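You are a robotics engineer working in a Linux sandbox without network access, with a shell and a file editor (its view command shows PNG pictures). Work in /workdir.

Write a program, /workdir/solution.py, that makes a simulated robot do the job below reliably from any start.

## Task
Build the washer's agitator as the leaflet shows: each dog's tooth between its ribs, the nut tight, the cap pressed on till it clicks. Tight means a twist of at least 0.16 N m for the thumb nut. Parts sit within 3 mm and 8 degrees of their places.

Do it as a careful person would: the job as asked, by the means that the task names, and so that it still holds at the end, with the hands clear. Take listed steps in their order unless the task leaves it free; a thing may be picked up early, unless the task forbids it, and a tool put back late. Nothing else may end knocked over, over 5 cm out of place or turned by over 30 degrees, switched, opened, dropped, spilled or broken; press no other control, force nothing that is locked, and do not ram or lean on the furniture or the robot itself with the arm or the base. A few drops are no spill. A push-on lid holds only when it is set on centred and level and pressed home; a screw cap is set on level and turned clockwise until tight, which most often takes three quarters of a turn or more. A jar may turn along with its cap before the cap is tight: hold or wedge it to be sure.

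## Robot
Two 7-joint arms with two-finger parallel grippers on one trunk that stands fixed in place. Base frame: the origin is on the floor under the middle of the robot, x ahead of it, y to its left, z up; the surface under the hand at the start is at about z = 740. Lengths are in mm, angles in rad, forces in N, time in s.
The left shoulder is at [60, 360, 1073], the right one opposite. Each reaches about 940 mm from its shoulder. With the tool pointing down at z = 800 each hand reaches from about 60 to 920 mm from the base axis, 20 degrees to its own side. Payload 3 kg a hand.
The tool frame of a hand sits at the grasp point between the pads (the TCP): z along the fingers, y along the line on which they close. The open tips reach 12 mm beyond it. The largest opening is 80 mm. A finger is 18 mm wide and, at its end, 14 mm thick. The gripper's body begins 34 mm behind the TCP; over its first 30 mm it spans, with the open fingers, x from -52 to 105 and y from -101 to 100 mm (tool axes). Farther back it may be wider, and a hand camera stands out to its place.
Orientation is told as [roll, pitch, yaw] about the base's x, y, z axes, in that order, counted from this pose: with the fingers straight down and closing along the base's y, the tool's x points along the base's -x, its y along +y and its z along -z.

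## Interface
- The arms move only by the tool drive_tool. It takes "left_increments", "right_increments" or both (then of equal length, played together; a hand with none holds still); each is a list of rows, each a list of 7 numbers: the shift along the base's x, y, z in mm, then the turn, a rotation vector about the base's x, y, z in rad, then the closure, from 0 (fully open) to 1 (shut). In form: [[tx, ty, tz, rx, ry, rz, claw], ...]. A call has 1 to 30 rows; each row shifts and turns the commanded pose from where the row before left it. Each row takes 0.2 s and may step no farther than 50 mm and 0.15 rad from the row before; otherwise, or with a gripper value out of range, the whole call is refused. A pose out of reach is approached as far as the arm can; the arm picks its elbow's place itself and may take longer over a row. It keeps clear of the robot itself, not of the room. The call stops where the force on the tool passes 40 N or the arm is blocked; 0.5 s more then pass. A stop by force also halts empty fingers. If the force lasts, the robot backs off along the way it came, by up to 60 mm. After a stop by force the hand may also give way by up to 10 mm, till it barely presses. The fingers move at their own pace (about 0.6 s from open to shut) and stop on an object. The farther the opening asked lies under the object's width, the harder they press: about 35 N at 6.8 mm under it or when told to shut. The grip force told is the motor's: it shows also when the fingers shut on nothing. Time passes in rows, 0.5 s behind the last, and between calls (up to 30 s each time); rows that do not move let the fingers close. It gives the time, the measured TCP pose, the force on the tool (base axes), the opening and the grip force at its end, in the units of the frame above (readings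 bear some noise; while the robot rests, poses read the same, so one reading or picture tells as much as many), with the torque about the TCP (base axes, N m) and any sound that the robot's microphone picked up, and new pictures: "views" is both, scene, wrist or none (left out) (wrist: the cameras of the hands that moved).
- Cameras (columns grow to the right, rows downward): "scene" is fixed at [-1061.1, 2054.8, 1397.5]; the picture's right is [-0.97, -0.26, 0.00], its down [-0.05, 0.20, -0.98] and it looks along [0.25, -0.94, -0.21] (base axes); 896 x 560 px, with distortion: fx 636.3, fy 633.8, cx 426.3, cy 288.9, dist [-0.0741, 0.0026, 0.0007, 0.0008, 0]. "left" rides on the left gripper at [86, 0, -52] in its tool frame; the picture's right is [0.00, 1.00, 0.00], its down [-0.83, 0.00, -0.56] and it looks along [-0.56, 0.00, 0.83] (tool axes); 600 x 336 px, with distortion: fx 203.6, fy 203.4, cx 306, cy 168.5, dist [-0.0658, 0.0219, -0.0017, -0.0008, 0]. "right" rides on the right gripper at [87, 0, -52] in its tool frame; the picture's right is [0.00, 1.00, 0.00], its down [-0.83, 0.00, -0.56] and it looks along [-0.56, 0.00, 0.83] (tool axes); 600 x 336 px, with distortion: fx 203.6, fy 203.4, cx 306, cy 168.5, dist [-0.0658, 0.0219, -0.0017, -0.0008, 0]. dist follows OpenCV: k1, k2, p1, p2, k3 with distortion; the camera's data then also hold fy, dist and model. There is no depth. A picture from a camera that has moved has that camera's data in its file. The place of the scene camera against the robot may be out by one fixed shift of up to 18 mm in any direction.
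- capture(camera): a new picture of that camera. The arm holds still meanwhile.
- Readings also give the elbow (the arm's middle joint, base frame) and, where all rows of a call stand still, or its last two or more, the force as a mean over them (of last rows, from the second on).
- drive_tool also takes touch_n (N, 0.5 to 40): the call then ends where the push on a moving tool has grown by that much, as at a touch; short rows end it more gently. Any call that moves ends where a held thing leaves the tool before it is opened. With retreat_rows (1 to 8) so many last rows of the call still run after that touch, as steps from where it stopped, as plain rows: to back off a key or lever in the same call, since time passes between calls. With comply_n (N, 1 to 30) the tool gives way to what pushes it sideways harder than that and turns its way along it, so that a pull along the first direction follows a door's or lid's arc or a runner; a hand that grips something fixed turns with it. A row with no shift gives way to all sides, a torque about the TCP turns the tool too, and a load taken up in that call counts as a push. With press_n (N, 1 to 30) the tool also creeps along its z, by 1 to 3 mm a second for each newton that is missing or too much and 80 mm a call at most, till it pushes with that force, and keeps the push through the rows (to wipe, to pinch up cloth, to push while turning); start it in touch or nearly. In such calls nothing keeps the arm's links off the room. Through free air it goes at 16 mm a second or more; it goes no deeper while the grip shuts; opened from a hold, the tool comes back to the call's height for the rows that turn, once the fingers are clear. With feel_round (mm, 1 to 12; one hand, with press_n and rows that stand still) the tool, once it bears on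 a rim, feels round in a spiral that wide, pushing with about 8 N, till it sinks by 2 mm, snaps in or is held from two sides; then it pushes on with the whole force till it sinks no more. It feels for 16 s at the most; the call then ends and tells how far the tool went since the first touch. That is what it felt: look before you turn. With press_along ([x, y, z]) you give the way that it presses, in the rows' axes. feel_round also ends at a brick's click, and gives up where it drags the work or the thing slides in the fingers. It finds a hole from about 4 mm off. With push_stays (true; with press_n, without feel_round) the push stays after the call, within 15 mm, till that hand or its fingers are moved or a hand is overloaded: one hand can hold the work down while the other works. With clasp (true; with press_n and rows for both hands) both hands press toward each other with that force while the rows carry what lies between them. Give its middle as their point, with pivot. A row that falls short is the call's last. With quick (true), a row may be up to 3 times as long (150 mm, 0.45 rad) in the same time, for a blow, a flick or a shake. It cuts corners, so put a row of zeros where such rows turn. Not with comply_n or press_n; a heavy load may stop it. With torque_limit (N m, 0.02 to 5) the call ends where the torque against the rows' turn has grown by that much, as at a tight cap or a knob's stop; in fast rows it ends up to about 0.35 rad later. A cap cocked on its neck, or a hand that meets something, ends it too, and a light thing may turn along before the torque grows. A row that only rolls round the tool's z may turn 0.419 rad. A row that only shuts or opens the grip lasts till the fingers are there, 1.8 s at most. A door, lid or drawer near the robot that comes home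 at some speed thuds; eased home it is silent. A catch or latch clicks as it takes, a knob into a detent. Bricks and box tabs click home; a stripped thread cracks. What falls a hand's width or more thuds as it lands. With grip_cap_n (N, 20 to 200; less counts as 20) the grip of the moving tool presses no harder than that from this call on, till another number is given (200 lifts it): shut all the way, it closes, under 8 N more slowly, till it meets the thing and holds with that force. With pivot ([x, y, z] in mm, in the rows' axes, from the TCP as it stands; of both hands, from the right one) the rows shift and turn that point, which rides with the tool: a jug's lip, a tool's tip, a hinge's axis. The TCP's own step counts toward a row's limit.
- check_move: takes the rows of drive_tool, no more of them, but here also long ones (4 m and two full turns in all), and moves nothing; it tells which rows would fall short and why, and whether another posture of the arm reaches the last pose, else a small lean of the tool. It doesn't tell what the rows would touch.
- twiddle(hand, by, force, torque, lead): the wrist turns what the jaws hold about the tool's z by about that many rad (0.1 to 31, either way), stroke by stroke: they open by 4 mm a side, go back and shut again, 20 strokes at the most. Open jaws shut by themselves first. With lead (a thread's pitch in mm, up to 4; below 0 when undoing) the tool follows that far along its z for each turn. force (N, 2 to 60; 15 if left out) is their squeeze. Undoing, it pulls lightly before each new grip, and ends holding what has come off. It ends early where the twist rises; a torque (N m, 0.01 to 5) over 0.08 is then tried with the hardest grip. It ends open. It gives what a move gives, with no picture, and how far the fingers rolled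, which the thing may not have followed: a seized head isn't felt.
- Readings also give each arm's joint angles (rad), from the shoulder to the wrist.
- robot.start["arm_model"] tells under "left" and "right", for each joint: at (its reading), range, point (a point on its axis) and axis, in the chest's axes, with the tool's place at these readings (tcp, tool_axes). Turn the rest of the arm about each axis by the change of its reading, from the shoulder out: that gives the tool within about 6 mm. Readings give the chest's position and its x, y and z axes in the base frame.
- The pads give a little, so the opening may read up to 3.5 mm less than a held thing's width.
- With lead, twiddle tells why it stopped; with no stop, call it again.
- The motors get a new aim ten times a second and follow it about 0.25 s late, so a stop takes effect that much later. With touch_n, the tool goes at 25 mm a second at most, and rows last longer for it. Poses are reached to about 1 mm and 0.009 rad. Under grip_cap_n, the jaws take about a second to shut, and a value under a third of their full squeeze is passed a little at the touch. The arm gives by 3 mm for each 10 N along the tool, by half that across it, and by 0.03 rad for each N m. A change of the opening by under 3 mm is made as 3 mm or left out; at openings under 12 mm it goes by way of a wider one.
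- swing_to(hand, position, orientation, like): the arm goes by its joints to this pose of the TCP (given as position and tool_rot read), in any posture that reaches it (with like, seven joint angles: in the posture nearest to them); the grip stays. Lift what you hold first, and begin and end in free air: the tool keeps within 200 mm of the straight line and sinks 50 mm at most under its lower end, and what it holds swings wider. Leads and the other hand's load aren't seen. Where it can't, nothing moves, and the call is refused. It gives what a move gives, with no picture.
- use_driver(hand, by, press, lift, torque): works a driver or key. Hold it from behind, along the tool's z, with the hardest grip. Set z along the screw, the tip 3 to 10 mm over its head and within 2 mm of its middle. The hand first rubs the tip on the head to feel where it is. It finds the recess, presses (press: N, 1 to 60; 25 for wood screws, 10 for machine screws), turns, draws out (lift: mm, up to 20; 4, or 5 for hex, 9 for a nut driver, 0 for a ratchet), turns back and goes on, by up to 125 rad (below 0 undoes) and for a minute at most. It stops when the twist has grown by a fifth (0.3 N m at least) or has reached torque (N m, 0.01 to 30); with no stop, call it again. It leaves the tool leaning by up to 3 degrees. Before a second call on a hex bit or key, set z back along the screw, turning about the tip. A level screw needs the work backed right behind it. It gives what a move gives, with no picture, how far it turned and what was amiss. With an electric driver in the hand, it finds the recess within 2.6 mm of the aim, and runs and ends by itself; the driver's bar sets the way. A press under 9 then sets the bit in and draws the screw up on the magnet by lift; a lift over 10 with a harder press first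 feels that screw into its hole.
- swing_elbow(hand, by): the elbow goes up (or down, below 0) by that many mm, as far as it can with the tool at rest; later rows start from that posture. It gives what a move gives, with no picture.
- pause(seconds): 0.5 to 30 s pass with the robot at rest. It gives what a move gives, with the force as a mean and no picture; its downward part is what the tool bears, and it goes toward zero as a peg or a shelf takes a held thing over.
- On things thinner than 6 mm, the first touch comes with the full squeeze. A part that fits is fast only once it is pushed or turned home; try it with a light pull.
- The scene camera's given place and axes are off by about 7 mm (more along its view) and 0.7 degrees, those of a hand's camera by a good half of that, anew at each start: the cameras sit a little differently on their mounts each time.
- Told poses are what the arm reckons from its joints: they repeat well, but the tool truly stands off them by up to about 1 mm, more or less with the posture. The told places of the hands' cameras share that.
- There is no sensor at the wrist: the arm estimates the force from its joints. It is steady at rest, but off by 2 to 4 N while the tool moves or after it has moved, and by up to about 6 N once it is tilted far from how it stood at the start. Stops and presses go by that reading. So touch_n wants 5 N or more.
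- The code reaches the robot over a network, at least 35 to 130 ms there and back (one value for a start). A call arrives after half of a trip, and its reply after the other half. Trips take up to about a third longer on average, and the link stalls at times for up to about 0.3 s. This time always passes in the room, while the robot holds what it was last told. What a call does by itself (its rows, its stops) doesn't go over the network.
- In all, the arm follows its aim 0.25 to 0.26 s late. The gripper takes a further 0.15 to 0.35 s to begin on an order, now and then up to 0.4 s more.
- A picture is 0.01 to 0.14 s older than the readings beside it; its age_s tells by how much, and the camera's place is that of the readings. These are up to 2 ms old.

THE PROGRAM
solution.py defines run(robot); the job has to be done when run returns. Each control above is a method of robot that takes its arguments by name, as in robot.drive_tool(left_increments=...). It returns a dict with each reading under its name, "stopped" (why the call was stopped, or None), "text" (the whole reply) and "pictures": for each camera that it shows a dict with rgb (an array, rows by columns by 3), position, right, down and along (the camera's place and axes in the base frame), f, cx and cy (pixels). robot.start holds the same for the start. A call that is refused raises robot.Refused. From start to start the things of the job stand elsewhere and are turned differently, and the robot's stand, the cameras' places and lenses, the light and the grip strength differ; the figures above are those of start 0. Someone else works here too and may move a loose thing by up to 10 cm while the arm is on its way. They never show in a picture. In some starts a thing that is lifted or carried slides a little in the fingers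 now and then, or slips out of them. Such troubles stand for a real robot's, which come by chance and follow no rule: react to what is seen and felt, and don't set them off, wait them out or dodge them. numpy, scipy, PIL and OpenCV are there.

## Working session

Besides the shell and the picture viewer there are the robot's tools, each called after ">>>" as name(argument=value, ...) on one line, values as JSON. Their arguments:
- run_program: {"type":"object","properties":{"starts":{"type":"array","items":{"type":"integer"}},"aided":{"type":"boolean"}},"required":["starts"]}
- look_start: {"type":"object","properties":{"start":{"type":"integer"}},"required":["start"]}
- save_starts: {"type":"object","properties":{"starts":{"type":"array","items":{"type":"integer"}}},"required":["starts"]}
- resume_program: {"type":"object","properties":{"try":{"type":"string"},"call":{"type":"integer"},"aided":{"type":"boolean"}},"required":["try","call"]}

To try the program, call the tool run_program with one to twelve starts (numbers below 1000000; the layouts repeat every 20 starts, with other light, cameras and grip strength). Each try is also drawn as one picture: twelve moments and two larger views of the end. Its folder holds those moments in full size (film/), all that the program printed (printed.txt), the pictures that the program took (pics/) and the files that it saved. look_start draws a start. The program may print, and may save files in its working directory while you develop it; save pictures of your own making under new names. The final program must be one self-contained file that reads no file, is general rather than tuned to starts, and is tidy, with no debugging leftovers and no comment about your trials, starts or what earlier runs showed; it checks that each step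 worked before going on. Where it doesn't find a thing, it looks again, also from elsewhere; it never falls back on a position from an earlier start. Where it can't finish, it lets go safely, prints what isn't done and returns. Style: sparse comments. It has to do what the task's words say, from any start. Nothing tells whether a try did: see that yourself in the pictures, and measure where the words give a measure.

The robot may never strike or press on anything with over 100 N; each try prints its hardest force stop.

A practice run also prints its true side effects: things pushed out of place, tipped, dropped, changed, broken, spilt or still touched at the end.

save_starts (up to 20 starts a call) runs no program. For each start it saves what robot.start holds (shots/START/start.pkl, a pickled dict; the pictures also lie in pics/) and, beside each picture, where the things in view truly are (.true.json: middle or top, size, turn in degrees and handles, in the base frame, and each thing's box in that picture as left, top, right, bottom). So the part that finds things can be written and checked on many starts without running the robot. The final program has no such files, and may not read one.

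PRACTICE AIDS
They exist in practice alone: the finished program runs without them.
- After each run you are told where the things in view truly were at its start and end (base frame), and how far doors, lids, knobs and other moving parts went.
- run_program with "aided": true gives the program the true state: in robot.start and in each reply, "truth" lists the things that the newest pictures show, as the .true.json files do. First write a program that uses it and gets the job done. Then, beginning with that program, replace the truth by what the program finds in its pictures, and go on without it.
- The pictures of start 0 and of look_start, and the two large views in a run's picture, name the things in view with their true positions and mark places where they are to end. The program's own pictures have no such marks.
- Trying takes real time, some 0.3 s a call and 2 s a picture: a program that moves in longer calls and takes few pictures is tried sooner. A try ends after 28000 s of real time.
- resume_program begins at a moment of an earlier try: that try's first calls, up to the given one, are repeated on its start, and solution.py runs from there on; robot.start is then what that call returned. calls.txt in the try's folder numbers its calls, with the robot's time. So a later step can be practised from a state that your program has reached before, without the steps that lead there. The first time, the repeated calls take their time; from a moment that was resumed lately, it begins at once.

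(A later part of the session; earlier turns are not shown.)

View /workdir/runs/043_start145/film.png

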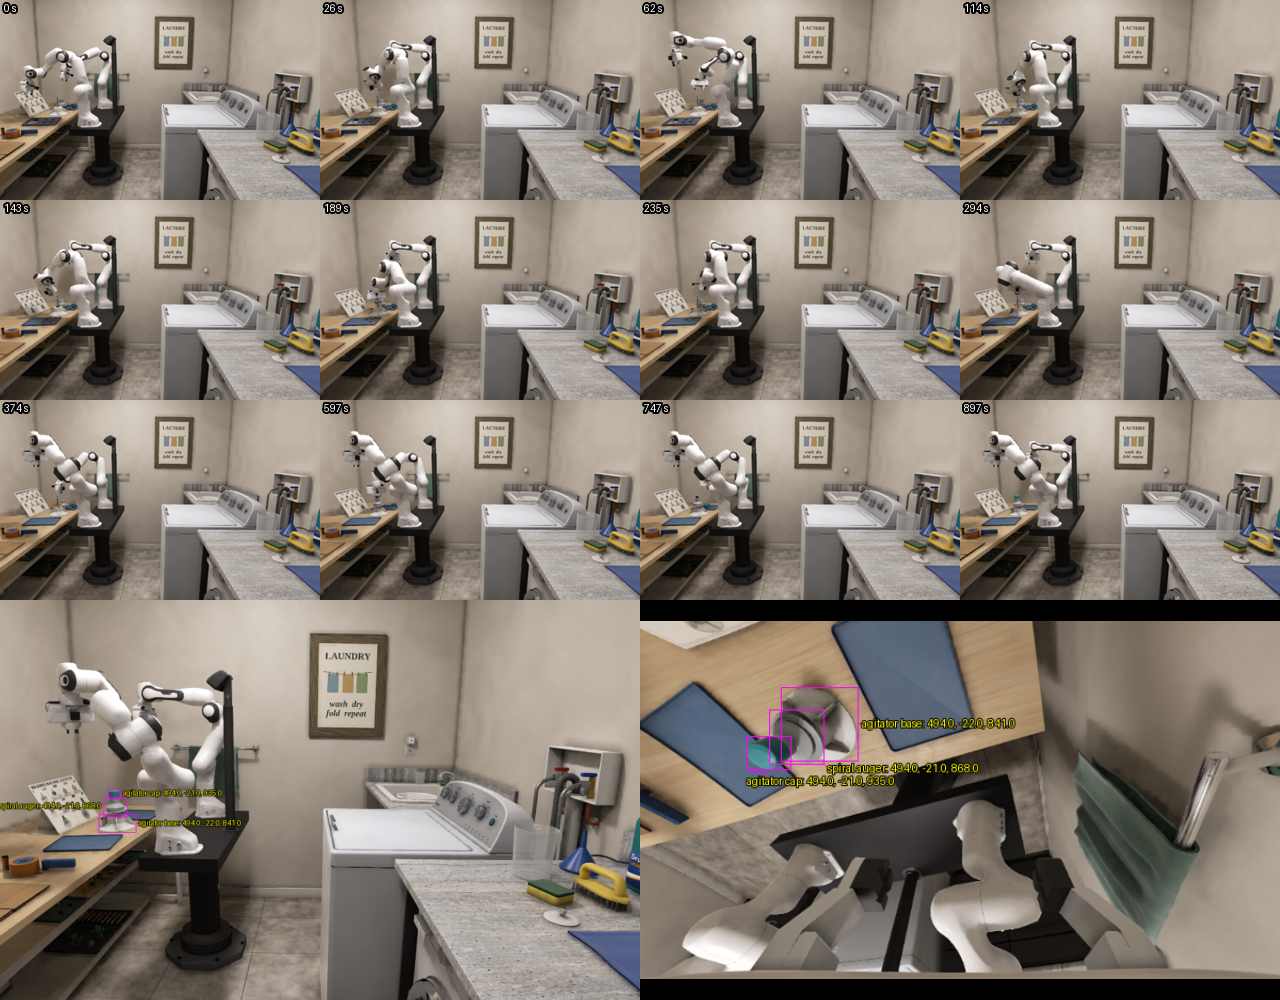

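```bash
cd /workdir; cmp solution.py runs/043_start149/solution.py && echo "same as tested"; awk 'length>120' solution.py | wc -l; grep -n -i "note(\|truth\|open(\|pickle\|imwrite\|start [0-9]" solution.py; grep -n "#" solution.py | grep -v -- "-----" | head; cat runs/04[13]_start*/printed.txt | sort | uniq -c; grep -l "Trying" runs/04[13]_start*/printed.txt | wc -l
```

```text
same as tested
0
      1 Trying again: the auger is not where it was.
      1 Trying again: the cap has slipped out of the fingers.
      4 Trying again: the dog has been moved.
      1 Trying again: the grip on the cam is not right.
      1 Trying again: the grip on the dog is not right.
6
```

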